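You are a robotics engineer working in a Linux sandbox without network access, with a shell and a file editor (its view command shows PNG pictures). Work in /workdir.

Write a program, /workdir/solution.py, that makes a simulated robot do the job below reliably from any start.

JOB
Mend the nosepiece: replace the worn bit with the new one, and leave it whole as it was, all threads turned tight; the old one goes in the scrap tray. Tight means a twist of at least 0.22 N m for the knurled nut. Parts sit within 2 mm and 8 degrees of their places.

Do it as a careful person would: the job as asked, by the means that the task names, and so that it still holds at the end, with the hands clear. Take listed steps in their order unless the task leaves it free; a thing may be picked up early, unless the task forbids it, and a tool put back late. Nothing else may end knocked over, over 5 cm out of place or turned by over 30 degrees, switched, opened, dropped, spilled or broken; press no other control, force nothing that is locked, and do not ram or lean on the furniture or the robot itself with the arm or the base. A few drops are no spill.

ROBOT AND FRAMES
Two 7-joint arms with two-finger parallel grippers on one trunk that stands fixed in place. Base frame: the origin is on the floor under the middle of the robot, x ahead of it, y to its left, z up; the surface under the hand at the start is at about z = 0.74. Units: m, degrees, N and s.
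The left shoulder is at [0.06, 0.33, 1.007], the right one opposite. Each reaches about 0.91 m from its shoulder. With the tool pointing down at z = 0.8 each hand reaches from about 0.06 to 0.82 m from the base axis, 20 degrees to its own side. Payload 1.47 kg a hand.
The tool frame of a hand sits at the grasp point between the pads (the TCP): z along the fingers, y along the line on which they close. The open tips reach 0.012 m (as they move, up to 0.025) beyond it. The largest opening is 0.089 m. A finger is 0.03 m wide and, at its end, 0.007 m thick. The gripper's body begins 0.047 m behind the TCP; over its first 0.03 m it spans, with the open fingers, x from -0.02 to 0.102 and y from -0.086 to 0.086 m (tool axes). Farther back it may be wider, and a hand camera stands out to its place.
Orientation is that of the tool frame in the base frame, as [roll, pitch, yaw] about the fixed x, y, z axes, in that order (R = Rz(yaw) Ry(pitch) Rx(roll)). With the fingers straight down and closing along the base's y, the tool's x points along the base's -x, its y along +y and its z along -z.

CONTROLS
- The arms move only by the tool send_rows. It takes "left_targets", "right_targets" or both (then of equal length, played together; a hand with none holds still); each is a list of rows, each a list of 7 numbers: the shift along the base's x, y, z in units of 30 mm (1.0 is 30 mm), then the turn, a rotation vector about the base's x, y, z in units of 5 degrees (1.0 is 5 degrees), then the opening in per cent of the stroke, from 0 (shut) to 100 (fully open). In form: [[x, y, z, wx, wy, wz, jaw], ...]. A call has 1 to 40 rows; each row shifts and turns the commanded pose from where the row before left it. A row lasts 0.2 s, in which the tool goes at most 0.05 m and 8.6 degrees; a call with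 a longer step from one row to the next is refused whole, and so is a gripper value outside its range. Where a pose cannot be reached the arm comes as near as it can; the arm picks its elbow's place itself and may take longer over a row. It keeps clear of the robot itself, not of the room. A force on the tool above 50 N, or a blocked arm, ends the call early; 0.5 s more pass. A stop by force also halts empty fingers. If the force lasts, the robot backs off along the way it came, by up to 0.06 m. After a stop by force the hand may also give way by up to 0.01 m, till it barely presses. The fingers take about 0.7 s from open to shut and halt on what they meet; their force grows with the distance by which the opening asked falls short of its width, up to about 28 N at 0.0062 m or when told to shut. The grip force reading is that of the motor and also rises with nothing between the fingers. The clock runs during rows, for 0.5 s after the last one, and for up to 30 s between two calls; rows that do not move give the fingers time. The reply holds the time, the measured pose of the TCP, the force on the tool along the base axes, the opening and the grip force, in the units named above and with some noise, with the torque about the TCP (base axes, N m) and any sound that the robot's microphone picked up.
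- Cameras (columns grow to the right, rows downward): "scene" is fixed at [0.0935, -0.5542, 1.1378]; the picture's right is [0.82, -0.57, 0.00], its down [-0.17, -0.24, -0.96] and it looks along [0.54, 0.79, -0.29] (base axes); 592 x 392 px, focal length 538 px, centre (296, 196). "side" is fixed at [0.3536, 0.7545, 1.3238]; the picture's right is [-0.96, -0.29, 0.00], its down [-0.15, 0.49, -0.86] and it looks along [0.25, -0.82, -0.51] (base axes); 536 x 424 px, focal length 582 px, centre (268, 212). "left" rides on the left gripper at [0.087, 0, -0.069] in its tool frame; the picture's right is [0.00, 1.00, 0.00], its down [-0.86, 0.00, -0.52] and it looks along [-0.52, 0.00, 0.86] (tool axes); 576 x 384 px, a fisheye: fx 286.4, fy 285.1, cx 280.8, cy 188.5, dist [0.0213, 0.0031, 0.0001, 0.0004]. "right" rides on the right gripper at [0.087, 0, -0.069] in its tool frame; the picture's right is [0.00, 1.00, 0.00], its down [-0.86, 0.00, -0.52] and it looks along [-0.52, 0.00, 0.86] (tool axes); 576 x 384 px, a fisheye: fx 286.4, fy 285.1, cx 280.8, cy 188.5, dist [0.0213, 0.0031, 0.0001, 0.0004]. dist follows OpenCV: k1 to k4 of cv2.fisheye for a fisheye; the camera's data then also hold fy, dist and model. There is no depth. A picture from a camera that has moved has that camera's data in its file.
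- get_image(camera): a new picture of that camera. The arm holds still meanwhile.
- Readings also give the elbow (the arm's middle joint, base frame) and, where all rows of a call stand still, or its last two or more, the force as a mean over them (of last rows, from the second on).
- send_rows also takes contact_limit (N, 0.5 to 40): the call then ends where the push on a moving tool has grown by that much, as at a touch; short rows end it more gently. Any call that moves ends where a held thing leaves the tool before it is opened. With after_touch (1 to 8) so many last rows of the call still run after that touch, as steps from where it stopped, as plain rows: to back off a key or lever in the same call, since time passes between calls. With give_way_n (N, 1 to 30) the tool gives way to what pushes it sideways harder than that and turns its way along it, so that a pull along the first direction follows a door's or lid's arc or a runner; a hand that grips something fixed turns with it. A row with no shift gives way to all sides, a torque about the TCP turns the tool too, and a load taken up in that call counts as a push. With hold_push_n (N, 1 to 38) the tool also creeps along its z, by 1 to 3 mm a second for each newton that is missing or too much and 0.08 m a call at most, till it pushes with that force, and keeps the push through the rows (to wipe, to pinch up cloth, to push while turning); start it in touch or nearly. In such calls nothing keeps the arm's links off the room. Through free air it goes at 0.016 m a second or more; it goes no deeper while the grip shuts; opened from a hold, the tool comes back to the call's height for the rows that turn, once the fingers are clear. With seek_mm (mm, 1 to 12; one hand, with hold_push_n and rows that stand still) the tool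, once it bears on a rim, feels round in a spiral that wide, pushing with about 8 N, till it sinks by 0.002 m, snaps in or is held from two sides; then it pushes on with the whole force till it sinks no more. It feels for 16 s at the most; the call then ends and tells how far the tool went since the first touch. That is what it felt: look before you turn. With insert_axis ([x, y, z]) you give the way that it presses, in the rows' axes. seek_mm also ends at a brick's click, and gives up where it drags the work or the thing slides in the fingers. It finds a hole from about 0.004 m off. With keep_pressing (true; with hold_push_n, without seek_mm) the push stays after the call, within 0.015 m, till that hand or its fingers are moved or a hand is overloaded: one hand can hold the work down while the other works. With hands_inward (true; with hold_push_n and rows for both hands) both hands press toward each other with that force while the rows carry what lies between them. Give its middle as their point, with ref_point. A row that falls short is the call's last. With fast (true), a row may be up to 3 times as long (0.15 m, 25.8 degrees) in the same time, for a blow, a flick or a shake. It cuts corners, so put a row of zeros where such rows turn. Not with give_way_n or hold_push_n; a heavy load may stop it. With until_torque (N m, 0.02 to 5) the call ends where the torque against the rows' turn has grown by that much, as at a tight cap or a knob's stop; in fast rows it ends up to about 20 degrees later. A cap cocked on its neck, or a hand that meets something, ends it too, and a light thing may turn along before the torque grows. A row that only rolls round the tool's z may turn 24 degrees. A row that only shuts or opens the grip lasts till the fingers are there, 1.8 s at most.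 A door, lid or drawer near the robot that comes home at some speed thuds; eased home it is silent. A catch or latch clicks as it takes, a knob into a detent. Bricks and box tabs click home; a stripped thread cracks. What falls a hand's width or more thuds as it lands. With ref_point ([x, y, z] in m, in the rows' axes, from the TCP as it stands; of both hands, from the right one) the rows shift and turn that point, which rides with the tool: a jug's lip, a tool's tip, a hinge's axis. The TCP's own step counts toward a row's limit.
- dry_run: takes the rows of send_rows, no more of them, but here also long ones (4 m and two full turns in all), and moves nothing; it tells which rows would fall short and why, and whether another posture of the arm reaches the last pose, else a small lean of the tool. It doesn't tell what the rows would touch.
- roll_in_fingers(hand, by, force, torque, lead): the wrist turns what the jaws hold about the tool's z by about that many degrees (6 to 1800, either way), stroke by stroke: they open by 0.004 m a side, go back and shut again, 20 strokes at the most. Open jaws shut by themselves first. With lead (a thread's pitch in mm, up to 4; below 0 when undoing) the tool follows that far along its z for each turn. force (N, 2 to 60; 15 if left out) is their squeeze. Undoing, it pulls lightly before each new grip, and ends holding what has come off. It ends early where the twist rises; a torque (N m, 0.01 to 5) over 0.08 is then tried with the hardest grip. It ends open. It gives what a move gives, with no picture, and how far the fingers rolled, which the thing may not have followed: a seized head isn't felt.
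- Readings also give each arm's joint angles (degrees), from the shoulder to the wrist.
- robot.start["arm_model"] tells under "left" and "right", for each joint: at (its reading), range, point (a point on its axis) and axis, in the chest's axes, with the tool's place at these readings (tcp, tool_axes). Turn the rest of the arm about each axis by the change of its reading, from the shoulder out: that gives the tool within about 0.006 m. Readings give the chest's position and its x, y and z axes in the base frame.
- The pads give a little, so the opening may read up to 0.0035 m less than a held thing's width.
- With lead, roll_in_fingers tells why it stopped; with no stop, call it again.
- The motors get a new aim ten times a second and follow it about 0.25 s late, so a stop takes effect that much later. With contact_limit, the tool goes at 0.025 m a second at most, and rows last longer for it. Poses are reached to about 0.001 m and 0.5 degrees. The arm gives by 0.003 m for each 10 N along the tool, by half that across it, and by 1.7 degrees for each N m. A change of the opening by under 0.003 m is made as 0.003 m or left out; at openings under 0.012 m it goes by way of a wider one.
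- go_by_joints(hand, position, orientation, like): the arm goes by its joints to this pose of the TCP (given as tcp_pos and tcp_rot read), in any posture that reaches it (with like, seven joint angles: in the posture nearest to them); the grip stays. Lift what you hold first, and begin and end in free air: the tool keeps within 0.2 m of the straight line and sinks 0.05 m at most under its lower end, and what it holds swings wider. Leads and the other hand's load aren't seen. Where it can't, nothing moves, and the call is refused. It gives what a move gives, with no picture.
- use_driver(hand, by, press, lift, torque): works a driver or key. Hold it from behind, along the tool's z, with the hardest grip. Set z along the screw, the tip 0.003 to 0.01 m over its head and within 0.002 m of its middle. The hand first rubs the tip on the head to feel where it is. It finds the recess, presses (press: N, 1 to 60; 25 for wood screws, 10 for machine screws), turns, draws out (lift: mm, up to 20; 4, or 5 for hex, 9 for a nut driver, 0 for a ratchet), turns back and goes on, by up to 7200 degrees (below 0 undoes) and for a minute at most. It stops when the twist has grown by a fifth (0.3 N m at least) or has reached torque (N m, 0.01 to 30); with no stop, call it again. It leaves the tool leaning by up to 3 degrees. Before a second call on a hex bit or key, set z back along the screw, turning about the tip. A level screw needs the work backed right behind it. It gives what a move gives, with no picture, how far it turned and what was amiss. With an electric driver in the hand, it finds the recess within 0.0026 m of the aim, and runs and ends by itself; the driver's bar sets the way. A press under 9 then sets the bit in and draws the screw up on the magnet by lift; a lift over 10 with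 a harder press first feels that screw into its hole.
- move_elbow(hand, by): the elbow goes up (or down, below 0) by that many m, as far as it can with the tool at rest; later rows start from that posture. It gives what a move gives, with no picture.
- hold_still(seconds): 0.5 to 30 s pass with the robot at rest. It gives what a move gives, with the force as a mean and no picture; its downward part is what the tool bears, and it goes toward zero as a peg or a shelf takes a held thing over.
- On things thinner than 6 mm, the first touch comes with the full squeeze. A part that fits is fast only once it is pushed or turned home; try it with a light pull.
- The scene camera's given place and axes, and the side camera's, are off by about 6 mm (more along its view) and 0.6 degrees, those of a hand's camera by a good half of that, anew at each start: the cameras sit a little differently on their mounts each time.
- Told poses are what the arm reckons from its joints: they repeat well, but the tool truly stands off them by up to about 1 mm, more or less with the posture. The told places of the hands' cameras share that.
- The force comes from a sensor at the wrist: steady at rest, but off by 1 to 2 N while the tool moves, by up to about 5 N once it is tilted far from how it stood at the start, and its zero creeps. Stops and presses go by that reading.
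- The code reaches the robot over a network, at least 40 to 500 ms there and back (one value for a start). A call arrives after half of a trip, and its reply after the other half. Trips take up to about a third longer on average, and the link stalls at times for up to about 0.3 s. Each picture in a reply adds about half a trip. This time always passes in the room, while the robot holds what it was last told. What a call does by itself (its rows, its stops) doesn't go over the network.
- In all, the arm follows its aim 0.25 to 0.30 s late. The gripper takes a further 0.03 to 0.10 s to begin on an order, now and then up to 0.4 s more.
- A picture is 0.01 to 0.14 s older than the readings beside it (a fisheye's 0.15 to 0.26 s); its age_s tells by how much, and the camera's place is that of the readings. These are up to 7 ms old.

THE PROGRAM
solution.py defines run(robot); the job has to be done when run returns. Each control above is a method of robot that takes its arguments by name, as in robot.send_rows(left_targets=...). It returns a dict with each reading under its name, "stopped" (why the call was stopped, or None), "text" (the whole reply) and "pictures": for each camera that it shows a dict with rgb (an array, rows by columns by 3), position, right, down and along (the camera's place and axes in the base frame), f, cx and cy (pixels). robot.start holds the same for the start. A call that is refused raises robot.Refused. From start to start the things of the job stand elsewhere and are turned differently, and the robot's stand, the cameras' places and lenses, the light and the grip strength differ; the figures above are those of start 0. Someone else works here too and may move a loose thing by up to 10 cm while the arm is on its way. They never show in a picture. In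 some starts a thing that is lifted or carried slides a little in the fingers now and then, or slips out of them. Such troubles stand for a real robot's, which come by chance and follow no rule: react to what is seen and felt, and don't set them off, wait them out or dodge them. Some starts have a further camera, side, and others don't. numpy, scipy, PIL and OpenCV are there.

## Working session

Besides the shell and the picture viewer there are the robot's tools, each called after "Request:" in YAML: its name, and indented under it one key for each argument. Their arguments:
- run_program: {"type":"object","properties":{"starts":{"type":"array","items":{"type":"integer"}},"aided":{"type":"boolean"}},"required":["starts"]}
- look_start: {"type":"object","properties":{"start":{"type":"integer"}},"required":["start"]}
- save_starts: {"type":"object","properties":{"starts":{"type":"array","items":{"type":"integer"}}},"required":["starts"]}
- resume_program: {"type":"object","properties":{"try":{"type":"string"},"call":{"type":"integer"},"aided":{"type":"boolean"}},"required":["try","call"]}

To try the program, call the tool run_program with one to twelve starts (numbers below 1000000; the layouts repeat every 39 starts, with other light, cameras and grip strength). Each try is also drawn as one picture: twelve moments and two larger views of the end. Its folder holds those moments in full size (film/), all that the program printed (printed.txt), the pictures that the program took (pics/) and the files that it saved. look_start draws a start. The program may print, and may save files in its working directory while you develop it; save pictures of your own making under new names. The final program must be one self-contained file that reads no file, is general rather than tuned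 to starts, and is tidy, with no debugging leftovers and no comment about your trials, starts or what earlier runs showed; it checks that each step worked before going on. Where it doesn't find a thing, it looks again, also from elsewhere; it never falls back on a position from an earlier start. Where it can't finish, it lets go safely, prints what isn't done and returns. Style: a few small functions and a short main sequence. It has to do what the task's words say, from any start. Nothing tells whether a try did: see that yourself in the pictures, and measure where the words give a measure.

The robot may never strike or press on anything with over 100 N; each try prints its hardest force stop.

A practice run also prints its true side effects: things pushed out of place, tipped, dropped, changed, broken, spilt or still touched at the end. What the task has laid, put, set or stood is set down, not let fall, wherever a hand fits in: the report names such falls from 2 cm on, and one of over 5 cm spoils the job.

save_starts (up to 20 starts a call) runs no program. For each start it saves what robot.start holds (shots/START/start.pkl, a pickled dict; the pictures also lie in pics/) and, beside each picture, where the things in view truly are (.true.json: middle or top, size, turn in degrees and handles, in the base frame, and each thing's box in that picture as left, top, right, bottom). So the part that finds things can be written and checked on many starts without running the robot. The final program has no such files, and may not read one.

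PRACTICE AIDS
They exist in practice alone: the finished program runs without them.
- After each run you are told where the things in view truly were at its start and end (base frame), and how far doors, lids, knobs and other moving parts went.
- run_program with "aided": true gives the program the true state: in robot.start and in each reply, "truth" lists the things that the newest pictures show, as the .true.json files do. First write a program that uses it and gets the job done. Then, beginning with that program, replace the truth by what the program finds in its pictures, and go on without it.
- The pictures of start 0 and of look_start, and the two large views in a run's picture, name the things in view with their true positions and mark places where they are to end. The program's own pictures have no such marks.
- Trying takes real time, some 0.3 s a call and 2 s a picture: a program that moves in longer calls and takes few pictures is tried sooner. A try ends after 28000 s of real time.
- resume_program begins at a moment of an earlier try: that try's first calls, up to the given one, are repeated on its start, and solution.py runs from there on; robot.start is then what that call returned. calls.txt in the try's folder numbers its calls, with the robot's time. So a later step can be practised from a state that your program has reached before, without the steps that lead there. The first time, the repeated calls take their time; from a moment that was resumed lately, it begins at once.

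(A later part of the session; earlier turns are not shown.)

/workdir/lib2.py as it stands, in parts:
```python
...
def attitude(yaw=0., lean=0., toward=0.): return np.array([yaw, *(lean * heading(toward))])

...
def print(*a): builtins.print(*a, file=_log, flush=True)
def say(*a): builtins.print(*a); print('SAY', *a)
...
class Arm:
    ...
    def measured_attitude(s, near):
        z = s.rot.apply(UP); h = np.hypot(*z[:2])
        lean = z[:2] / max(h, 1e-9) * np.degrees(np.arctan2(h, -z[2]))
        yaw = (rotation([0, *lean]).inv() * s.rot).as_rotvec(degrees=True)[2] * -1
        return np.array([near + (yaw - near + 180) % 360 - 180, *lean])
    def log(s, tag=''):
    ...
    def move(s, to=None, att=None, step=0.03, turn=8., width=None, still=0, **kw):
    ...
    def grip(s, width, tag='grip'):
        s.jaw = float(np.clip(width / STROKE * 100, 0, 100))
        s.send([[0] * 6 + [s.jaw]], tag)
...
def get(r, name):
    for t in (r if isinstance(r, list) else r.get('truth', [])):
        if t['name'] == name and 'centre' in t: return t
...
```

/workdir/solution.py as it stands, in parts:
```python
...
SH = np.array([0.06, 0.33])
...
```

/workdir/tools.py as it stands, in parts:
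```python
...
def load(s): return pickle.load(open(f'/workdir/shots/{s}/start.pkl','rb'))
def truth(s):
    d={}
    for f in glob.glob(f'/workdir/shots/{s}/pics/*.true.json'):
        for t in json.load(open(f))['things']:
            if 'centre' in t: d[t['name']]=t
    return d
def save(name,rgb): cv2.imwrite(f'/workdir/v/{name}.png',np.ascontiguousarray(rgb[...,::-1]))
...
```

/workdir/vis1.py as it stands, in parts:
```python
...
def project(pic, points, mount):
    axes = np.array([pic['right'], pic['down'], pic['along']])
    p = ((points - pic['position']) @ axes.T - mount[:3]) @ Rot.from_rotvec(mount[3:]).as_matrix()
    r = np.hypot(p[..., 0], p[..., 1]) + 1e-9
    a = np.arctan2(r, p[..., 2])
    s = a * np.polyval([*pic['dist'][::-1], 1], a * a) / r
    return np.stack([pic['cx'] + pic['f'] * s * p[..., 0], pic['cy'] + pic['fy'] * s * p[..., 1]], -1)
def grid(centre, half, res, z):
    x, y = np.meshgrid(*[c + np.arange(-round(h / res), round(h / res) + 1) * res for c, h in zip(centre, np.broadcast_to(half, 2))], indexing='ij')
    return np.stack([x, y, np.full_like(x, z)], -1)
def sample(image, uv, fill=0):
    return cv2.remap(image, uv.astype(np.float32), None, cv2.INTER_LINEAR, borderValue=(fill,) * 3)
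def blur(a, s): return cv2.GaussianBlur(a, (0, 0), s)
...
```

View /workdir/v/ring.png

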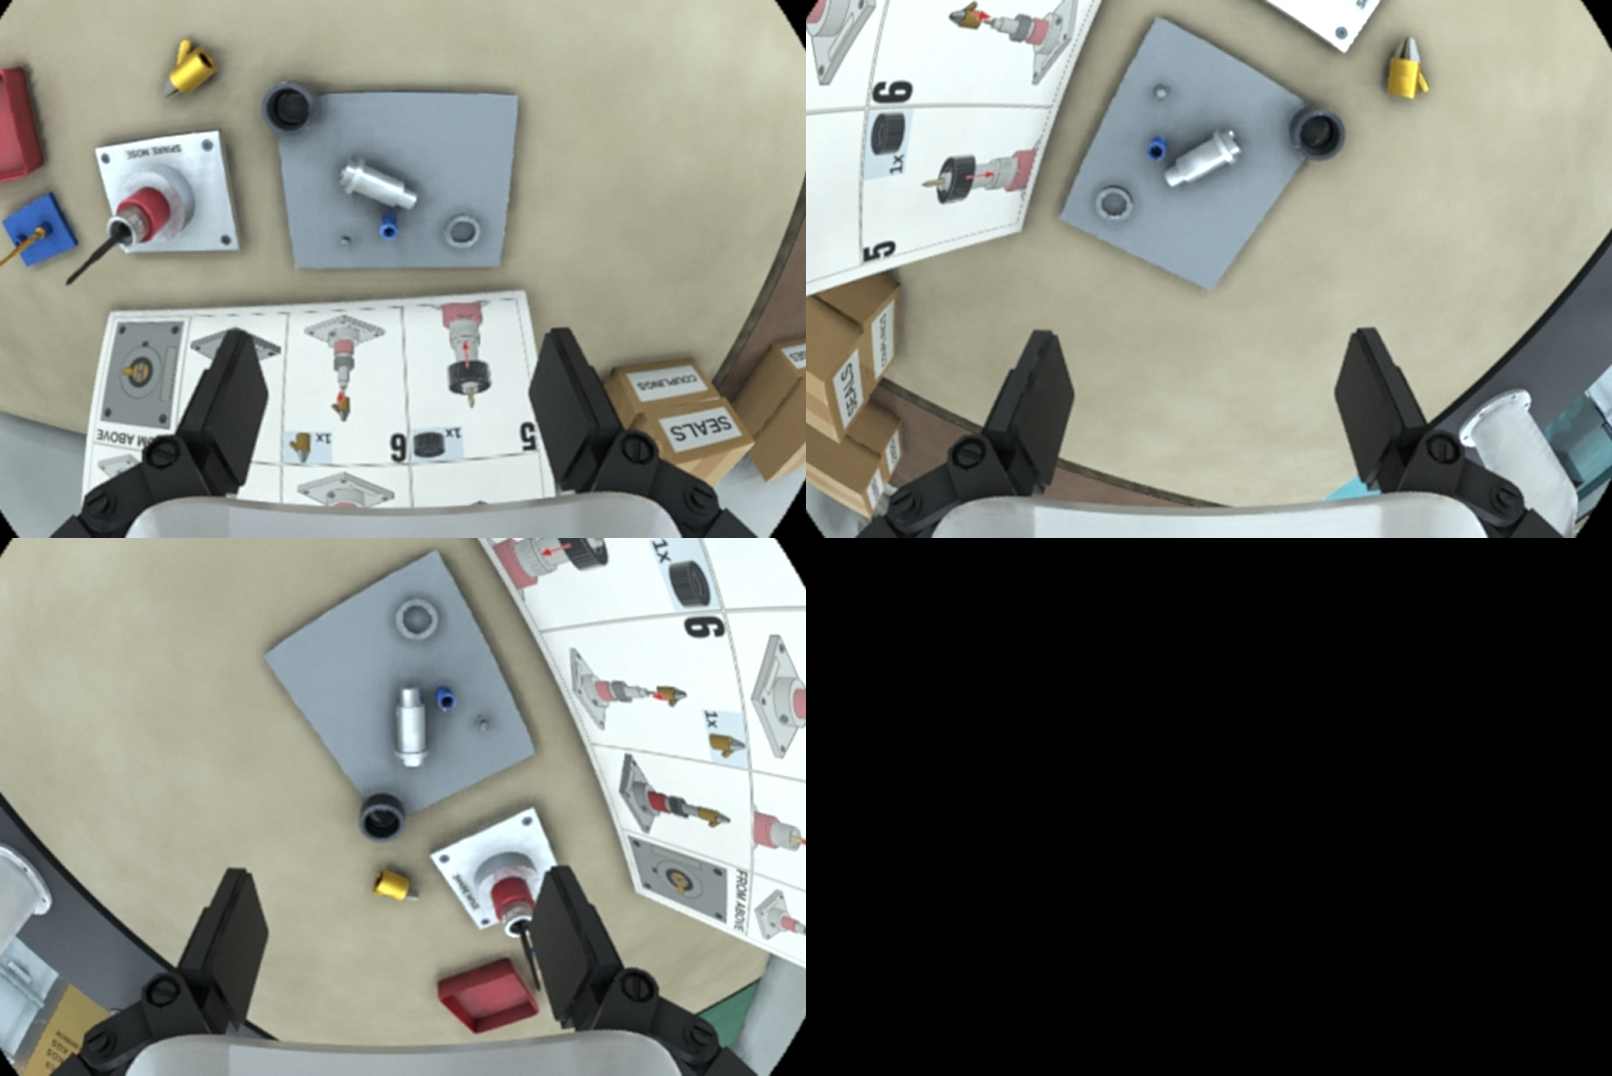

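```bash
cd /workdir; cat > t3.py <<'E'
import pickle,glob,numpy as np,sys,cv2,tools
ims=[]
for s in range(20):
    S=tools.load(s); T=tools.truth(s); A=np.array(T['guide tube']['centre'][:2]) if 'guide tube' in T else np.array([0.65,0.1])
    p=S['pictures']['left']
    im=cv2.resize(p['rgb'],None,fx=0.66,fy=0.66,interpolation=cv2.INTER_AREA)
    cv2.putText(im,f'{s} {A}',(5,15),0,0.5,(255,0,0),1)
    ims.append(im)
tools.save('ring',tools.grid(ims,4))
E
python3 t3.py
```

```text
(no output)
```

View /workdir/v/ring.png

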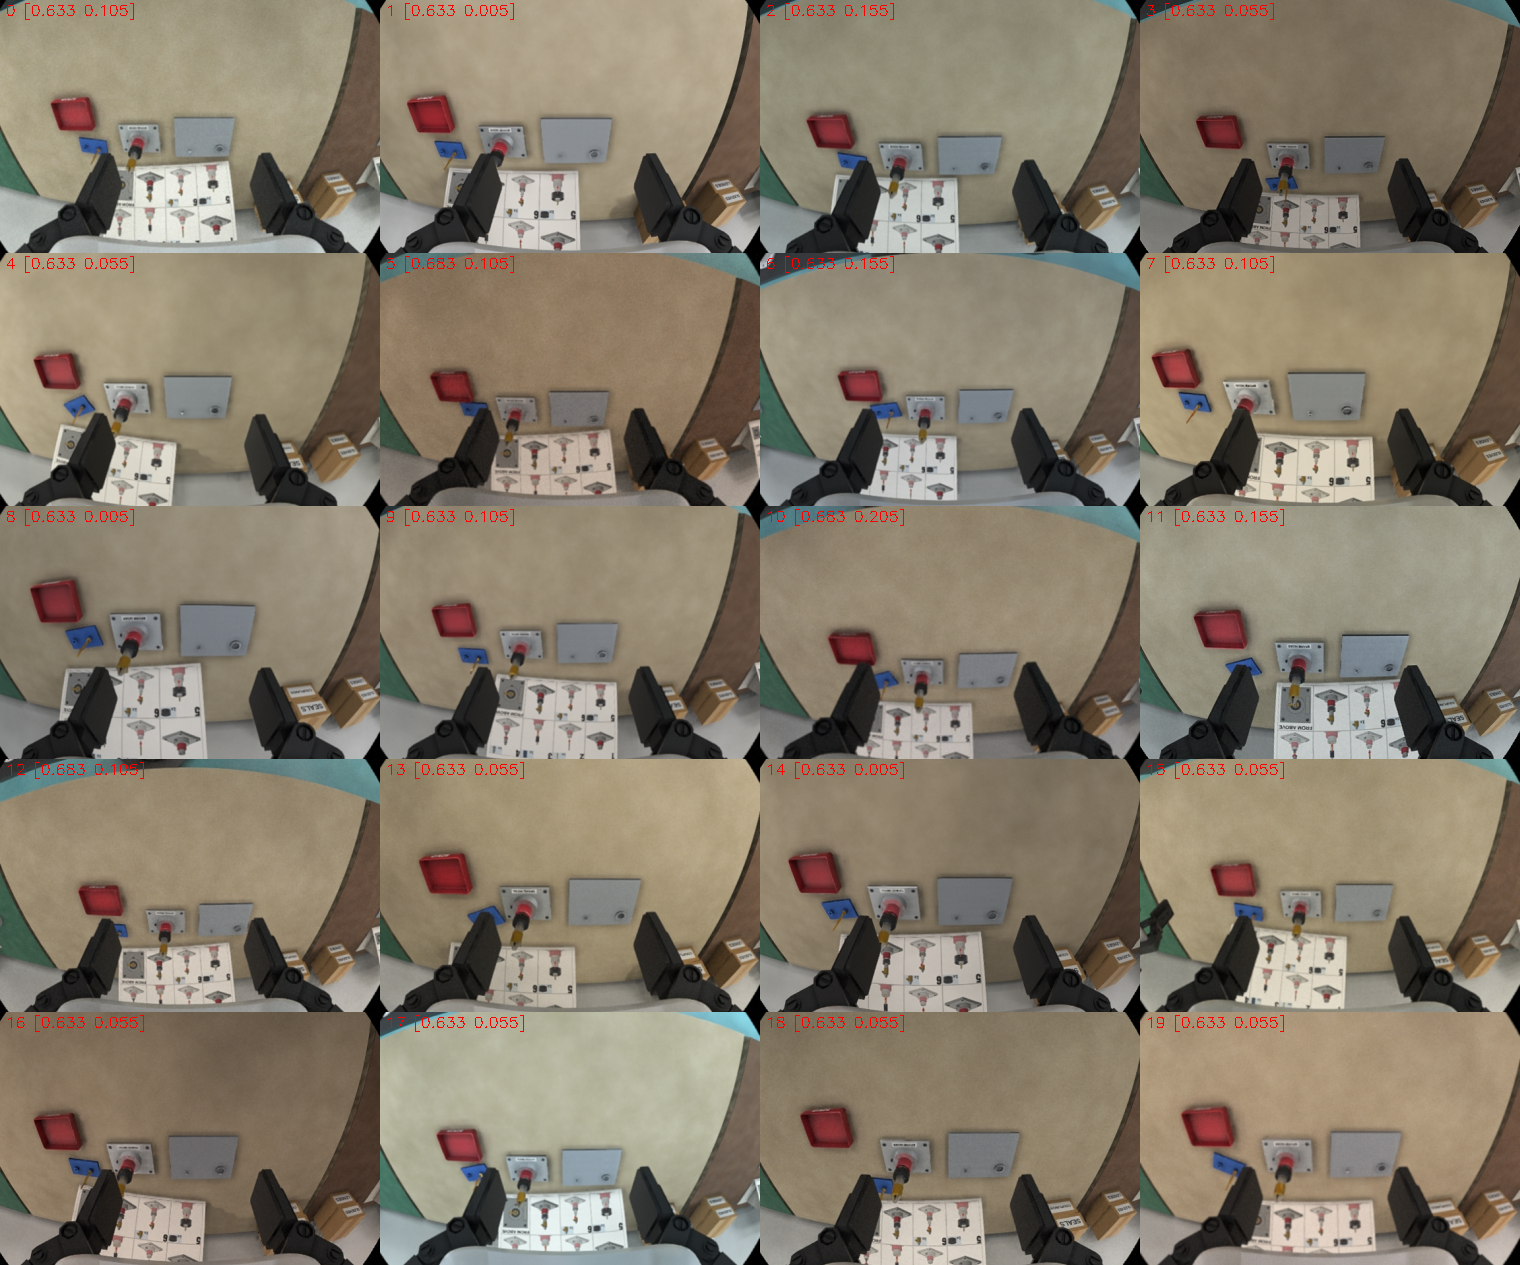

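```bash
cd /workdir; cat > t3.py <<'E'
import pickle,glob,numpy as np,sys,cv2,tools
ims=[]
for s,k,n,z in ((17,4,'jaw head',0.751),(5,4,'jaw head',0.751),(17,3,'guide tube',0.759),(17,3,'knurled nut',0.766),(17,2,'knurled nut',0.766),(14,4,'knurled nut',0.758)):
    D=pickle.load(open(f'runs/021_start{s}/data.pkl','rb')); r=D['rings'][k]
    for p in r['pics'][:2] if n!='jaw head' else r['pics']:
        ims.append(tools.top(p,r['truth'][n]['centre'],z,0.04,0.0002))
tools.save('ring',tools.grid(ims,4))
E
python3 t3.py
```

```text
(no output)
```

View /workdir/v/ring.png

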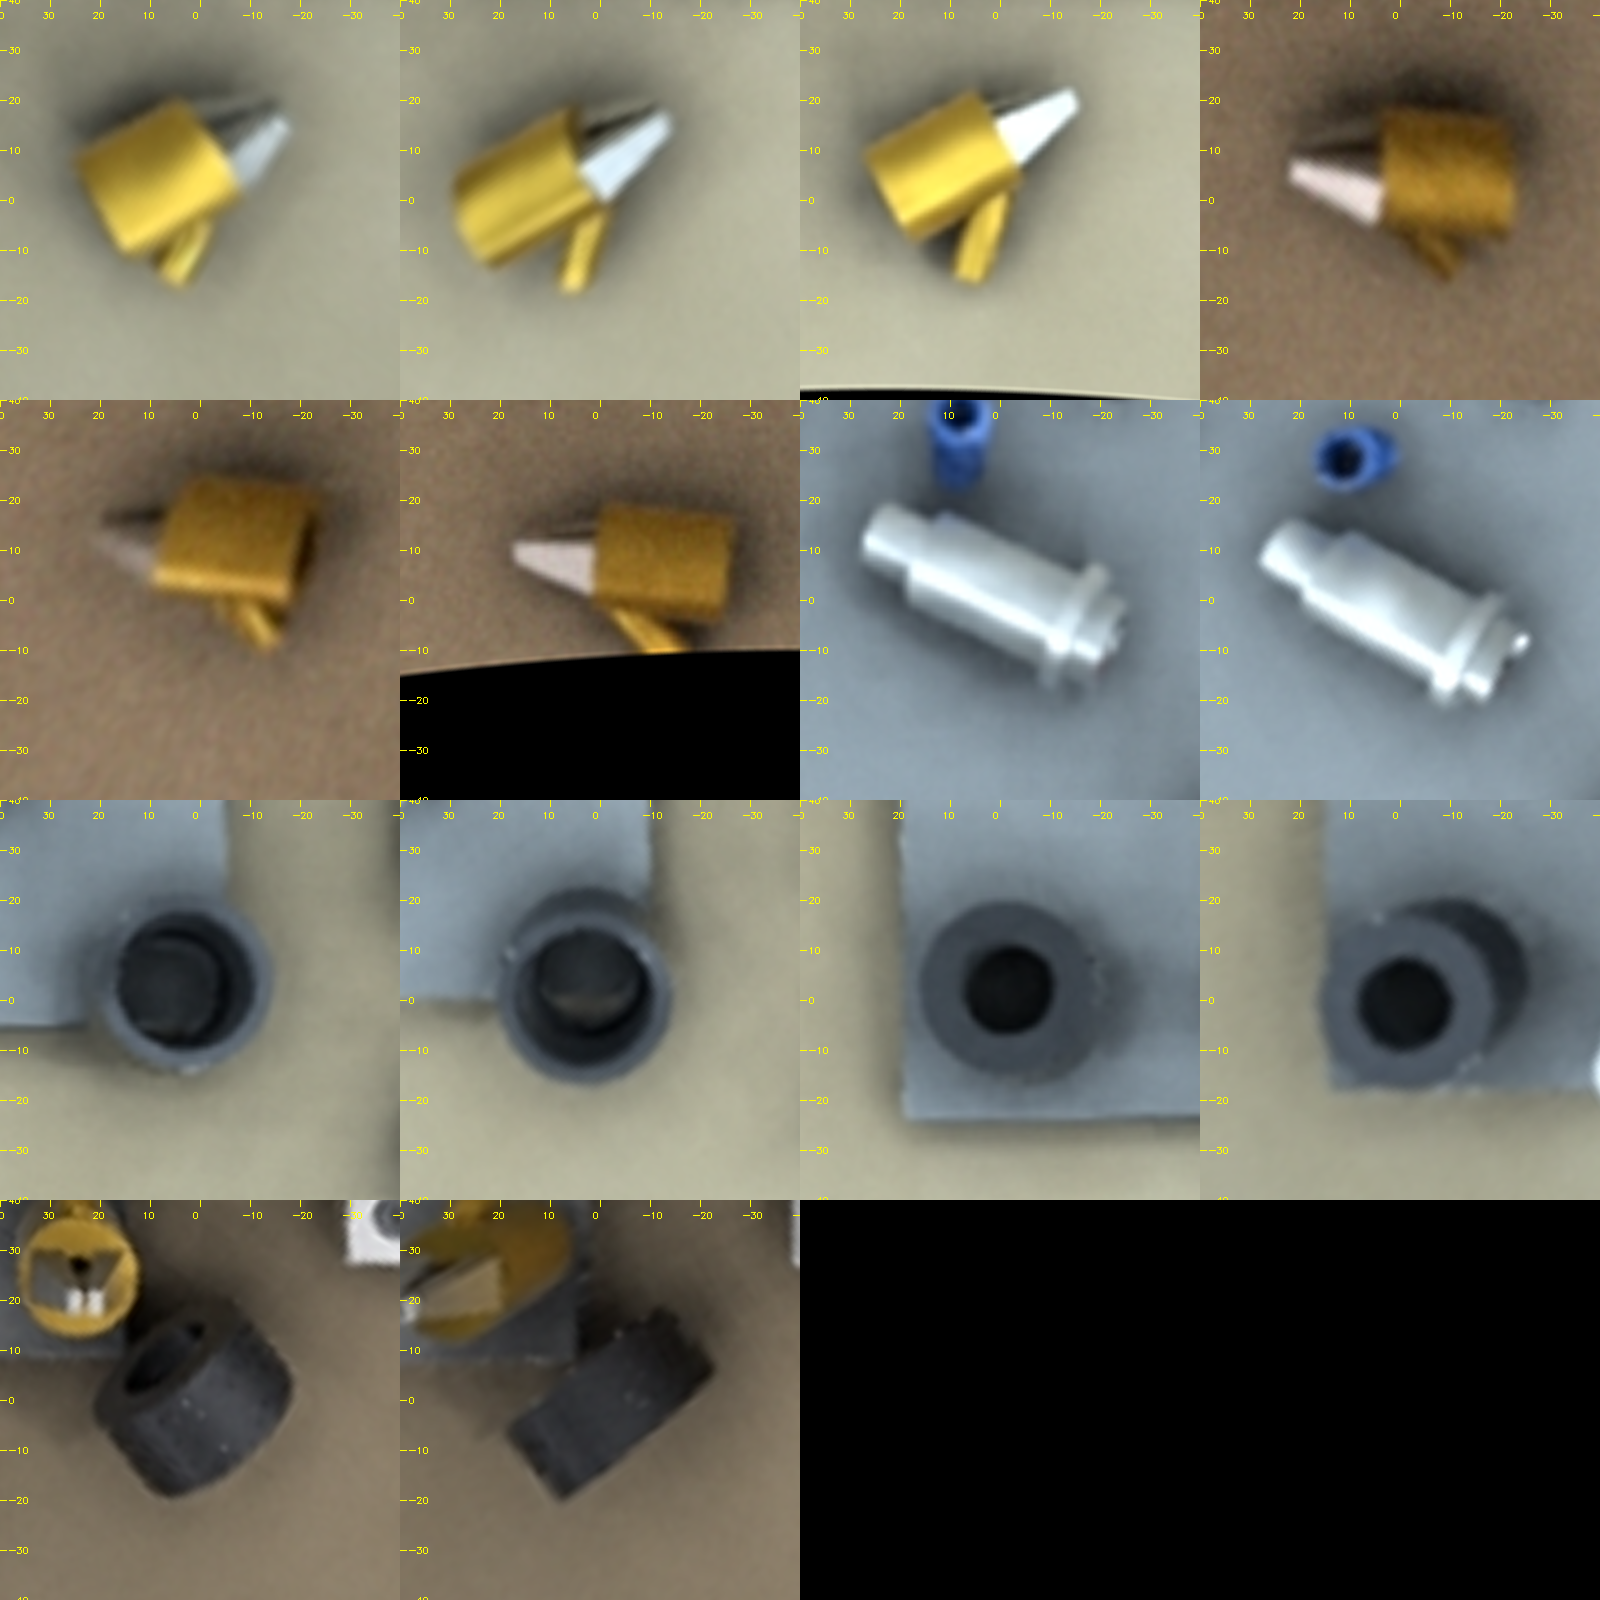

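```bash
cd /workdir; cat > exp1.py <<'E'
import pickle
def run(robot):
    np.set_printoptions(suppress=True)
    L = Arm(robot, 'left'); Rr = Arm(robot, 'right')
    A = np.array(get(robot.start, 'guide tube')['centre'][:2])
    Rr.move([0.30, -0.45, 1.10])
    S = A + [-0.17, 0.10]; d = S - SH; az = np.degrees(np.arctan2(d[1], d[0]))
    def touch(tag, z0):
        L.move([*S, z0]); st = L.move([*S, 0.742], contact_limit=2, step=0.003)
        r = L.r; say(tag, L.pos, np.round(L.measured_attitude(L.att[0]), 1), 'op', L.opening, 'F', r['left_ft_force'], 'T', r['left_torque'], bool(st), r['left_elbow'], r['left_joint angles']); L.move([*S, z0 + 0.01])
    L.move([*S, 0.9], attitude(0))
    for w in (0.089, 0.065, 0.05, 0.036, 0.028, 0.02, 0.012, 0):
        L.grip(w); touch(f'w {w}', 0.775)
    L.grip(0.02)
    for lean in (10, 20, 30, 40, 45):
        L.move([*S, 0.85], attitude(az, lean, az)); touch(f'low {lean}', 0.78 if lean < 30 else 0.83)
    L.move([*S, 0.88], attitude(az, 0, az)); L.move([*S, 0.88], attitude(az + 180, 0, az), turn=23)
    for lean in (10, 20, 30, 45, 60, 70, 75, 80, 85, 90):
        try:
            L.move([*S, 0.85], attitude(az + 180, lean, az)); touch(f'high {lean}', 0.78 if lean < 70 else 0.82)
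        except Trouble as e: say('trouble', lean, e, L.pos, L.r['text'][-300:])
E
cat lib2.py exp1.py > solution.py
```

```text
(no output)
```

Request:
run_program:
  starts: [0]
  aided: true

```text
start 0: the program crashed; ended at 3 s after 1 calls; force stops 0; side effects: none; picture: runs/022_start0/film.png
truly, at the start (base frame, m): new bit middle [0.672, -0.038, 0.789], turned -97.0 degrees; guide tube middle [0.633, 0.105, 0.835], turned -90.0 degrees; knurled nut middle [0.633, 0.105, 0.814], turned -90.0 degrees; jaw head middle [0.641, 0.105, 0.872], turned -90.0 degrees; scrap tray top [0.543, -0.095, 0.744], turned -90.0 degrees; scrap tray middle [0.543, -0.095, 0.754], turned -90.0 degrees
truly, at the end (base frame, m): new bit middle [0.672, -0.038, 0.789], turned -97.0 degrees; guide tube middle [0.633, 0.105, 0.835], turned -90.0 degrees; knurled nut middle [0.633, 0.105, 0.814], turned -90.0 degrees; jaw head middle [0.641, 0.105, 0.872], turned -90.0 degrees; scrap tray top [0.543, -0.095, 0.744], turned -90.0 degrees
Traceback (most recent call last):
  File "solution.py", line 101, in run
    S = A + [-0.17, 0.10]; d = S - SH; az = np.degrees(np.arctan2(d[1], d[0]))
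                                   ^^
NameError: name 'SH' is not defined. Did you mean: 'S'?
```

```bash
cd /workdir; echo "SH = np.array([0.06, 0.33])" >> lib2.py; cat lib2.py exp1.py > solution.py
```

```text
(no output)
```

Request:
run_program:
  starts: [0]
  aided: true

```text
start 0: the program ran to its end; ended at 115 s after 80 calls; force stops 0; side effects: none; picture: runs/023_start0/film.png
truly, at the start (base frame, m): new bit middle [0.672, -0.038, 0.789], turned -97.0 degrees; guide tube middle [0.633, 0.105, 0.835], turned -90.0 degrees; knurled nut middle [0.633, 0.105, 0.814], turned -90.0 degrees; jaw head middle [0.641, 0.105, 0.872], turned -90.0 degrees; scrap tray top [0.543, -0.095, 0.744], turned -90.0 degrees; scrap tray middle [0.543, -0.095, 0.754], turned -90.0 degrees
truly, at the end (base frame, m): new bit middle [0.672, -0.038, 0.789], turned -97.0 degrees; guide tube middle [0.633, 0.105, 0.835], turned -90.0 degrees; knurled nut middle [0.633, 0.105, 0.814], turned -90.0 degrees; jaw head middle [0.641, 0.105, 0.872], turned -90.0 degrees; scrap tray top [0.543, -0.095, 0.744], turned -90.0 degrees; kitting board middle [0.633, 0.295, 0.748], turned -90.0 degrees; scrap tray middle [0.543, -0.095, 0.754], turned -90.0 degrees; kitting board middle [0.669, -0.063, 0.749], turned -97.0 degrees; leaflet middle [0.841, 0.182, 0.873], turned -85.0 degrees
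 -23.3, 147.7, 68.1, 0.9, -54.7]
high 30 [0.4627 0.2051 0.7696] [162.6  28.6  -8.8] op 0.02 F [-0.2, 1.1, 1.1] T [-0.1, 0.04, -0.04] True [0.0841, 0.145, 1.2388] [97.9, 33.8, -67.9, 146.5, 119.0, 21.8, -91.2]
high 45 [0.4629 0.2044 0.7688] [162.9  42.7 -13.4] op 0.02 F [-0.8, 0.8, 1.4] T [-0.07, 0.06, -0.04] True [0.0519, 0.1089, 1.206] [105.1, 44.2, -71.9, 152.4, 151.9, 35.2, -112.2]
trouble 60 pose not reached [0.4631 0.2052 0.7871] right_gripper_force: 0.1
right_joint angles: [46.9, -61.6, -35.8, 126.3, -32.6, 107.0, -162.7]
right_elbow: [-0.0798, -0.5239, 1.1839]
left joints allow a turn about the tool's z of: [20.0, -290.0]
chest position: [-0.0, -0.0001, 1.007]
chest axes: [[1.0, 0.0, 0.0], [0.0, 1.0, 0.0], [0.0, 0.0, 1.0]]
trouble 70 pose not reached [0.4639 0.2056 0.7914] ipper_force: 0.1
right_joint angles: [46.9, -61.6, -35.8, 126.2, -32.6, 107.0, -162.7]
right_elbow: [-0.0798, -0.5239, 1.1839]
left joints allow a turn about the tool's z of: [0.0, -290.0]
chest position: [0.0001, -0.0001, 1.007]
chest axes: [[1.0, 0.0, -0.0001], [0.0, 1.0, 0.0], [0.0001, 0.0, 1.0]]
trouble 75 pose not reached [0.4638 0.2054 0.7913] 
right_gripper_force: 0.0
right_joint angles: [46.9, -61.6, -35.8, 126.3, -32.6, 107.0, -162.7]
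right_elbow: [-0.0798, -0.5239, 1.1839]
left joints allow a turn about the tool's z of: [0.0, -290.0]
chest position: [-0.0, -0.0001, 1.007]
chest axes: [[1.0, 0.0, 0.0], [0.0, 1.0, 0.0], [0.0, 0.0, 1.0]]
trouble 80 pose not reached [0.4638 0.2054 0.7913] 
right_gripper_force: 0.1
right_joint angles: [46.9, -61.6, -35.8, 126.3, -32.6, 107.0, -162.7]
right_elbow: [-0.0798, -0.5239, 1.1839]
left joints allow a turn about the tool's z of: [0.0, -290.0]
chest position: [-0.0, -0.0001, 1.007]
chest axes: [[1.0, 0.0, 0.0], [0.0, 1.0, 0.0], [0.0, 0.0, 1.0]]
trouble 85 pose not reached [0.4638 0.2054 0.7913] 
right_gripper_force: 0.0
right_joint angles: [46.9, -61.6, -35.8, 126.3, -32.6, 107.0, -162.7]
right_elbow: [-0.0798, -0.5239, 1.1839]
left joints allow a turn about the tool's z of: [0.0, -290.0]
chest position: [-0.0, -0.0001, 1.007]
chest axes: [[1.0, 0.0, 0.0], [0.0, 1.0, 0.0], [0.0, 0.0, 1.0]]
trouble 90 pose not reached [0.4638 0.2054 0.7913] 
right_gripper_force: 0.1
right_joint angles: [46.9, -61.6, -35.8, 126.3, -32.6, 107.0, -162.7]
right_elbow: [-0.0798, -0.5239, 1.1839]
left joints allow a turn about the tool's z of: [0.0, -290.0]
chest position: [-0.0, -0.0001, 1.007]
chest axes: [[1.0, 0.0, 0.0], [0.0, 1.0, 0.0], [0.0, 0.0, 1.0]]
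```

```bash
cd /workdir; head -14 runs/023_start0/printed.txt | cut -c1-220; python3 - <<'E'
import pickle
S=pickle.load(open('shots/0/start.pkl','rb')); 
import pprint; pprint.pprint(S['arm_model']['left'],width=200)
E
```

```text
w 0.089 [0.4631 0.2053 0.7523] [0.2 0.1 0. ] op 0.0889 F [-0.1, 0.6, 1.0] T [-0.02, 0.0, 0.01] True [0.2221, 0.4461, 1.2278] [130.7, -36.7, -116.4, 134.9, -54.7, 40.9, -124.1]
w 0.065 [0.4627 0.2054 0.7601] [0.1 0.1 0. ] op 0.0649 F [0.1, 0.8, 1.5] T [-0.04, 0.04, -0.01] True [0.2169, 0.449, 1.23] [128.8, -36.4, -114.1, 135.2, -54.0, 42.0, -124.6]
w 0.05 [0.463  0.2045 0.763 ] [0.1 0.1 0. ] op 0.0499 F [0.0, 0.5, 1.0] T [-0.03, 0.02, -0.01] True [0.2161, 0.4498, 1.2301] [128.2, -36.6, -113.1, 135.1, -54.0, 42.7, -124.5]
w 0.036 [0.4632 0.2051 0.7646] [0.1 0.2 0. ] op 0.0361 F [0.0, 0.8, 0.8] T [-0.05, 0.03, 0.0] True [0.2152, 0.4519, 1.23] [127.6, -36.8, -112.5, 135.1, -54.1, 43.1, -124.5]
w 0.028 [0.4626 0.2047 0.7652] [0.1 0.2 0. ] op 0.0279 F [-0.2, 0.2, 0.9] T [0.0, -0.02, 0.01] True [0.2151, 0.4541, 1.2289] [127.2, -37.1, -112.0, 135.2, -54.4, 43.4, -124.2]
w 0.02 [0.4633 0.205  0.7654] [0.1 0.2 0. ] op 0.02 F [-0.1, 0.4, 1.1] T [-0.02, 0.0, 0.01] True [0.2159, 0.4551, 1.228] [127.0, -37.5, -111.8, 135.0, -54.8, 43.8, -124.0]
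w 0.012 [0.4628 0.2049 0.7653] [0.1 0.2 0. ] op 0.0121 F [0.0, 0.1, 0.8] T [0.01, 0.02, 0.01] True [0.2159, 0.457, 1.227] [126.8, -37.8, -111.5, 135.0, -55.2, 44.0, -123.8]
w 0 [0.4631 0.2048 0.7645] [ 0.   0.2 -0. ] op 0.0 F [0.1, 0.2, 0.5] T [0.01, 0.01, 0.0] True [0.2169, 0.4581, 1.2251] [126.8, -38.2, -111.5, 134.9, -55.7, 44.3, -123.5]
low 10 [0.4636 0.2046 0.7675] [-17.1   9.4  -3. ] op 0.02 F [-0.1, 0.2, 0.9] T [0.0, 0.01, 0.0] True [0.1981, 0.464, 1.234] [121.0, -35.7, -110.0, 141.3, -68.6, 33.5, -131.4]
low 20 [0.4622 0.2053 0.769 ] [-17.3  18.9  -5.9] op 0.02 F [-0.4, 0.8, 1.3] T [-0.05, 0.04, 0.0] True [0.1849, 0.4429, 1.2519] [121.6, -29.1, -115.5, 145.3, -87.8, 19.7, -114.6]
low 30 [0.4638 0.2053 0.7697] [-17.2  28.8  -8.9] op 0.02 F [-0.1, 1.2, 1.5] T [-0.12, 0.09, -0.04] True [0.184, 0.4719, 1.2372] [116.2, -34.7, -111.8, 146.5, -119.6, 22.5, -88.9]
low 40 [0.4623 0.2044 0.7691] [-17.4  38.2 -11.6] op 0.02 F [-0.5, 1.5, 1.4] T [-0.13, 0.08, -0.08] True [0.1799, 0.5051, 1.2161] [111.0, -41.5, -108.1, 150.4, -142.0, 31.0, -73.8]
low 45 [0.4631 0.2052 0.7685] [-17.3  43.  -13.5] op 0.02 F [-0.7, 1.5, 1.6] T [-0.09, 0.07, -0.07] True [0.1781, 0.5201, 1.2031] [109.0, -45.0, -108.2, 152.5, -152.8, 35.4, -67.7]
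high 10 [0.4625 0.205  0.7675] [162.9   9.8  -2.9] op 0.02 F [-0.2, 0.3, 0.9] T [-0.03, 0.04, 0.0] True [0.1359, 0.232, 1.278] [69.9, 16.5, -46.6, 145.5, 39.6, 16.4, -29.1]
{'at': [85.68, -41.71, -44.13, 112.03, -28.1, 99.25, -135.05],
 'axis': [[0.0, 0.0, -1.0], [0.9972, 0.0753, 0.0], [0.0501, -0.6635, -0.7465], [0.6765, 0.5724, -0.4633], [-0.6998, 0.6955, -0.1626], [0.7048, 0.7095, 0.0015], [-0.0025, 0.0003, 1.0]],
 'point': [[0.06, 0.33, 0.0], [0.06, 0.33, 0.0], [0.0453, 0.5244, 0.2187], [0.0839, 0.4991, 0.2438], [0.3413, 0.2945, 0.367], [0.3413, 0.2945, 0.367], [0.3955, 0.241, 0.2702]],
 'range': [[-175.0, 175.0], [-116.0, 118.0], [-175.0, 175.0], [-3.0, 181.0], [-175.0, 175.0], [-95.0, 178.0], [-175.0, 175.0]],
 'slides': [False, False, False, False, False, False, False],
 'tcp': [0.3959, 0.2409, 0.1204],
 'tool_axes': [[-1.0, -0.0025, -0.0025], [-0.0025, 1.0, -0.0003], [0.0025, -0.0003, -1.0]]}
```

```bash
cd /workdir; cat > exp1.py <<'E'
import pickle
def run(robot):
    np.set_printoptions(suppress=True)
    L = Arm(robot, 'left'); Rr = Arm(robot, 'right')
    A = np.array(get(robot.start, 'guide tube')['centre'][:2])
    Rr.move([0.30, -0.45, 1.10]); L.grip(0.02)
    for S in ((0.45, 0.0), (0.40, 0.1), (0.5, 0.1), (0.40, 0.25), (0.5, 0.3)):
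        for az in (-110, -90, -65):
            L.move([0.6, 0.1, 0.96], attitude(90), turn=23)
            try:
                L.move([*S, 0.9], attitude(az + 180), turn=23); j0 = L.r['left_joint angles']
                L.move([*S, 0.86], attitude(az + 180, 80, az))
                L.move([*S, 0.81]); st = L.move([*S, 0.75], contact_limit=2, step=0.003); r = L.r
                say(S, az, L.pos, 'F', r['left_ft_force'][2], 'T', r['left_torque'], bool(st), r['left_elbow'], j0, r['left_joint angles'])
            except Trouble as e: say('trouble', S, az, e, L.pos, L.att, L.r['left_joint angles'])
            try:
                L.move([*S, 0.86]); L.move([*S, 0.96], attitude(az + 180))
            except Trouble as e: say('trouble back', S, az, e, L.pos, L.att, L.r['left_joint angles'])
E
cat lib2.py exp1.py > solution.py
```

```text
(no output)
```

Request:
run_program:
  starts: [5]
  aided: true

```text
start 5: the program ran to its end; ended at 248 s after 107 calls; force stops 0; side effects: none; picture: runs/024_start5/film.png
truly, at the start (base frame, m): new bit middle [0.691, -0.021, 0.789], turned -91.0 degrees; guide tube middle [0.683, 0.105, 0.835], turned -90.0 degrees; knurled nut middle [0.683, 0.105, 0.814], turned -90.0 degrees; jaw head middle [0.691, 0.105, 0.872], turned -90.0 degrees; scrap tray top [0.593, -0.095, 0.744], turned -90.0 degrees; scrap tray middle [0.593, -0.095, 0.754], turned -90.0 degrees; kitting board middle [0.691, -0.046, 0.749], turned -91.0 degrees
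truly, at the end (base frame, m): new bit middle [0.691, -0.021, 0.789], turned -91.0 degrees; guide tube middle [0.683, 0.105, 0.835], turned -90.0 degrees; knurled nut middle [0.683, 0.105, 0.814], turned -90.0 degrees; jaw head middle [0.691, 0.105, 0.872], turned -90.0 degrees; scrap tray top [0.593, -0.095, 0.744], turned -90.0 degrees; kitting board middle [0.683, 0.295, 0.748], turned -90.0 degrees; leaflet middle [0.893, 0.207, 0.873], turned -84.0 degrees; kitting board middle [0.691, -0.046, 0.749], turned -91.0 degrees
28.9, 115.3, 97.2, -159.3]
(0.45, 0.0) -65 [0.4504 0.0005 0.7803] F -0.6 T [-0.07, 0.05, -0.03] True [0.1779, 0.1419, 1.2051] [91.7, 19.6, -55.9, 113.5, 19.4, 56.4, -38.5] [66.0, 39.8, -37.5, 144.5, 149.2, 90.1, -159.2]
(0.4, 0.1) -110 [0.4001 0.1007 0.7801] F -0.9 T [-0.14, 0.12, 0.01] True [0.2762, 0.2039, 1.1681] [69.3, -7.5, -34.5, 135.4, -5.6, 51.0, -71.6] [37.8, 49.1, -39.2, 122.7, 84.6, 110.2, -169.0]
(0.4, 0.1) -90 [0.3999 0.0999 0.7801] F -0.6 T [-0.1, 0.1, -0.07] True [0.2059, 0.577, 1.0851] [66.6, -7.3, -31.9, 135.5, -5.2, 50.9, -51.5] [111.3, -69.8, -118.4, 143.8, 40.6, 27.7, -147.5]
(0.4, 0.1) -65 [0.3999 0.0997 0.7808] F -0.6 T [-0.06, 0.06, -0.11] True [0.121, 0.61, 0.9249] [61.7, -7.4, -27.1, 136.0, -4.3, 50.3, -27.7] [94.4, -99.4, -131.6, 160.7, -18.5, -16.0, -112.0]
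(0.5, 0.1) -110 [0.5    0.0998 0.7805] F -0.8 T [-0.14, 0.12, 0.01] True [0.3171, 0.2981, 1.1527] [46.1, 9.7, -19.3, 117.3, 4.1, 53.5, -85.5] [9.4, 50.5, -11.1, 101.8, 73.8, 96.5, -155.7]
(0.5, 0.1) -90 [0.4991 0.1    0.7798] F -0.8 T [-0.12, 0.1, -0.04] True [0.2911, 0.292, 1.191] [45.1, 9.8, -18.3, 117.0, 3.9, 53.9, -65.5] [12.3, 41.8, -13.2, 120.5, 91.9, 87.7, -161.1]
(0.5, 0.1) -65 [0.5001 0.1    0.7804] F -0.6 T [-0.06, 0.06, -0.09] True [0.2579, 0.266, 1.2197] [42.3, 9.5, -15.5, 117.3, 3.4, 53.6, -40.1] [22.1, 34.6, -17.0, 138.5, 121.8, 84.0, -168.0]
(0.4, 0.25) -110 [0.3998 0.2502 0.7804] F -1.1 T [-0.15, 0.12, 0.03] True [0.3068, 0.3269, 1.174] [25.0, -18.8, -11.6, 147.2, -4.5, 51.2, -92.9] [6.5, 46.9, -28.0, 116.4, 60.7, 107.6, -173.2]
(0.4, 0.25) -90 [0.3998 0.2495 0.7801] F -0.8 T [-0.12, 0.09, -0.08] True [0.2931, 0.315, 1.1919] [25.4, -18.9, -11.8, 147.5, -5.1, 50.9, -72.7] [11.2, 43.1, -35.8, 131.5, 76.0, 105.4, -175.4]
(0.4, 0.25) -65 [0.4    0.2501 0.7802] F -0.8 T [-0.09, 0.04, -0.11] True [0.0479, 0.611, 1.1032] [20.3, -18.3, -7.1, 147.1, -2.7, 51.2, -49.9] [78.2, -65.8, -119.9, 154.7, 42.9, 27.2, -154.7]
(0.5, 0.3) -110 [0.5003 0.2997 0.7807] F -0.7 T [-0.11, 0.12, -0.02] True [0.315, 0.4232, 1.1299] [8.1, -0.4, -4.3, 129.1, 0.5, 51.4, -106.7] [-19.5, 55.5, -3.3, 90.2, 50.6, 104.8, -155.9]
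(0.5, 0.3) -90 [0.4991 0.2997 0.7805] F -1.0 T [-0.15, 0.09, -0.06] True [0.2899, 0.4232, 1.1722] [3.5, -0.8, 0.3, 129.5, 0.3, 51.2, -86.4] [-20.7, 46.1, -5.9, 109.6, 65.0, 94.4, -159.8]
(0.5, 0.3) -65 [0.5001 0.3    0.7803] F -1.0 T [-0.13, 0.04, -0.11] True [0.2678, 0.3971, 1.2092] [2.4, -0.7, 1.4, 129.4, 0.2, 51.3, -61.1] [-14.8, 37.2, -13.0, 130.5, 89.3, 88.0, -166.8]
```

```bash
cd /workdir; cat > t4.py <<'E'
from vis1 import *
import pickle,glob
np.set_printoptions(suppress=True,precision=2,linewidth=220)
for f in sorted(glob.glob('runs/021_start*/data.pkl')):
    D=pickle.load(open(f,'rb')); A=D['A']; m=np.zeros(6); T=[];Pl=[];B=[]
    for r in D['rings']:
        for p in r['pics']:
            def col(c,h,z):
                uv=project(p,grid(A+c,h,0.002,z),m); ok=(uv[...,0]>5)&(uv[...,0]<570)&(uv[...,1]>5)&(uv[...,1]<230)
                return np.median(sample(p['rgb'],uv)[ok],0) if ok.mean()>0.7 else None
            for L,c in ((T,col([-0.10,0.06],0.015,0.74)),(Pl,col([0,0.048],(0.025,0.006),0.752)),(B,col([0,0.15],0.01,0.748))):
                if c is not None: L.append(c)
    print(f)
    for n,L in (('table',T),('plate',Pl),('board',B)):
        L=np.array(L,float); print('  ',n,np.median(L,0),'g:',L[:,1].astype(int),'warm',np.log(L[:,0]/L[:,2]).round(2)[:8])
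E
python3 t4.py
```

```text
runs/021_start1/data.pkl
   table [175. 162. 139.] g: [151 167 151 170 162] warm [0.24 0.23 0.23 0.24 0.23]
   plate [151. 154. 156.] g: [175 114 163 154 134] warm [-0.03  1.24 -0.04 -0.03 -0.05]
   board [133. 138. 142.] g: [138 158 138 134 121] warm [-0.06 -0.06 -0.07 -0.07 -0.07]
runs/021_start10/data.pkl
   table [135. 122. 102.] g: [130 122 121 118 127 131 119 130 121 124 121] warm [0.28 0.28 0.28 0.27 0.28 0.28 0.27 0.27]
   plate [153. 154. 156.] g: [154  83 157  75 150 167 142 190 180 184 143] warm [-0.02  1.32 -0.04  0.15 -0.03 -0.05 -0.03 -0.05]
   board [107.5 109.5 113.5] g: [121 114 120 109 110 101 101 110 115 104 107 103] warm [-0.05 -0.06 -0.05 -0.05 -0.05 -0.06 -0.06 -0.05]
runs/021_start14/data.pkl
   table [137.5 124.5 103. ] g: [127 113 117 125 132 133 120 125 124 116] warm [0.29 0.29 0.28 0.29 0.29 0.29 0.29 0.28]
   plate [156. 157. 158.] g: [135  86 157  36 157 198 168 185 197 153 133] warm [-0.01  1.39 -0.01  0.1  -0.01 -0.01 -0.01 -0.01]
   board [102. 105. 107.] g: [112 102  96 105 105 109 104 103 105 108  96] warm [-0.04 -0.05 -0.04 -0.05 -0.04 -0.05 -0.05 -0.05]
runs/021_start15/data.pkl
   table [155.  142.  112.5] g: [134 136 138 141 138 149 151 143 144 153] warm [0.33 0.32 0.33 0.32 0.33 0.31 0.32 0.32]
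   plate [181.5 182.5 176.5] g: [158  93 187 173 205 178 187 217 197 176] warm [0.03 1.17 0.03 0.04 0.03 0.03 0.03 0.03]
   board [114. 116. 113.] g: [127 129 116 115 115 116 121 105 117 116 121] warm [0.   0.   0.01 0.01 0.01 0.   0.   0.  ]
runs/021_start17/data.pkl
   table [168.5 165.5 133.5] g: [177 178 179 188 184 134 146 138 144 154] warm [0.14 0.13 0.13 0.14 0.14 0.34 0.54 0.23]
   plate [198. 216. 226.] g: [195 116 241 143 216 252 210 249 255 239 208] warm [-0.15  0.91 -0.14 -0.02 -0.13 -0.09 -0.13 -0.11]
   board [126. 141. 151.] g: [160 163 151 149 153 138 141 123 113 129 123] warm [-0.18 -0.18 -0.18 -0.18 -0.18 -0.18 -0.18 -0.18]
runs/021_start18/data.pkl
   table [138.5 125.  102. ] g: [113 127 116 123 127 123 130 129 128 116] warm [0.31 0.3  0.31 0.3  0.31 0.31 0.3  0.3 ]
   plate [153.  153.  152.5] g: [138  79 151 153 190 153 179 187 168 141] warm [0.01 0.96 0.   0.   0.   0.01 0.   0.  ]
   board [104. 105. 107.] g: [112 117 105 103 106 105 106  99  98 108 101] warm [-0.04 -0.03 -0.03 -0.03 -0.03 -0.03 -0.03 -0.03]
runs/021_start3/data.pkl
   table [118. 106.  88.] g: [106 106 105 107 109 111 105 106  97 114] warm [0.29 0.29 0.3  0.3  0.3  0.3  0.3  0.29]
   plate [135. 135. 136.] g: [122  67 141 148 130 154 135 155 169 135 134] warm [-0.01  1.12 -0.01 -0.01  0.   -0.01  0.   -0.01]
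   board [93. 92. 92.] g: [ 96  96  82  86  85  92 135 137 135  69  90] warm [-0.04 -0.04 -0.05 -0.04 -0.04  0.01  0.   -0.01]
runs/021_start5/data.pkl
   table [132. 112.  89.] g: [115 117 112 113 108 112 119 114 106 111 109] warm [0.39 0.39 0.39 0.39 0.39 0.39 0.39 0.39]
   plate [150. 143. 139.] g: [129  71 148 113 133 143 152 160 162 167 135] warm [0.09 1.17 0.07 0.13 0.08 0.08 0.08 0.07]
   board [91.5 88.  86. ] g: [102 109 103  91  95  87  78  89  67  59  82  66] warm [0.06 0.05 0.06 0.05 0.06 0.07 0.06 0.06]
```

```bash
cd /workdir; cat > vis2.py <<'E'
from vis1 import *
def ramp(a, lo, hi): return np.clip((a - lo) / (hi - lo), 0, 1)
def shades(rgb, bench):
    """Brightness, warmth (red over blue) and redness (red over green), as logs relative to the bench."""
    n = np.log((rgb.astype(np.float32) + 4) / (bench + 4))
    return n[..., 1], n[..., 0] - n[..., 2], n[..., 0] - n[..., 1]
def material(rgb, bench, name):
    light, warm, red = shades(blur(rgb, 0.7), bench)
    grey = ramp(warm, -0.08, -0.22) * ramp(warm, -0.9, -0.7)
    if name == 'steel':
        around = shades(cv2.medianBlur(rgb, 61), bench)
        m = grey * ramp(light, -0.75, -0.5) * np.maximum(ramp(around[1], -0.22, -0.14), ramp(light - around[0], 0.05, 0.2))
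    elif name == 'brass': m = ramp(warm, 0.15, 0.55) * ramp(red / np.maximum(warm, 0.1), 0.75, 0.55)
    elif name == 'blue': m = ramp(warm, -0.5, -0.9)
    elif name == 'black': m = ramp(warm, -0.05, -0.2) * ramp(warm, -0.9, -0.7) * ramp(light, -0.35, -0.6); m = np.maximum(m, ramp(light, -1.1, -1.4) * ramp(abs(warm + 0.2), 0.6, 0.4))
    elif name == 'red': m = ramp(red, 0.3, 0.7) * ramp(red / np.maximum(warm, 0.1), 0.6, 0.8)
    else: m = ramp(abs(warm), 0.2, 0.1) * ramp(light, -1.0, -0.7)
    return m.astype(np.float32)
def bench_colour(pic, A):
    return np.median(sample(pic['rgb'], project(pic, grid(A + [-0.09, 0.05], (0.02, 0.05), 0.002, 0.74), np.zeros(6))).reshape(-1, 3), 0).astype(np.float32)
E
cat > t4.py <<'E'
from vis2 import *
import pickle,glob,tools
ims=[]
for s,k,j in ((17,3,2),(5,4,0),(14,3,1),(3,3,1),(15,4,0)):
    D=pickle.load(open(f'runs/021_start{s}/data.pkl','rb')); b=bench_colour(D['rings'][0]['pics'][0],D['A'])
    rgb=D['rings'][k]['pics'][j]['rgb'][:300]
    M={n:material(rgb,b,n) for n in ('steel','brass','blue','black','red','bench')}
    ims+=[np.clip(rgb/b*[160,150,125],0,255).astype(np.uint8),(np.dstack([M['brass'],M['steel'],M['blue']])*255).astype(np.uint8),(np.dstack([M['red'],M['black'],M['bench']*0.5])*255).astype(np.uint8)]
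tools.save('ring',tools.grid(ims,3))
E
python3 t4.py
```

```text
(no output)
```

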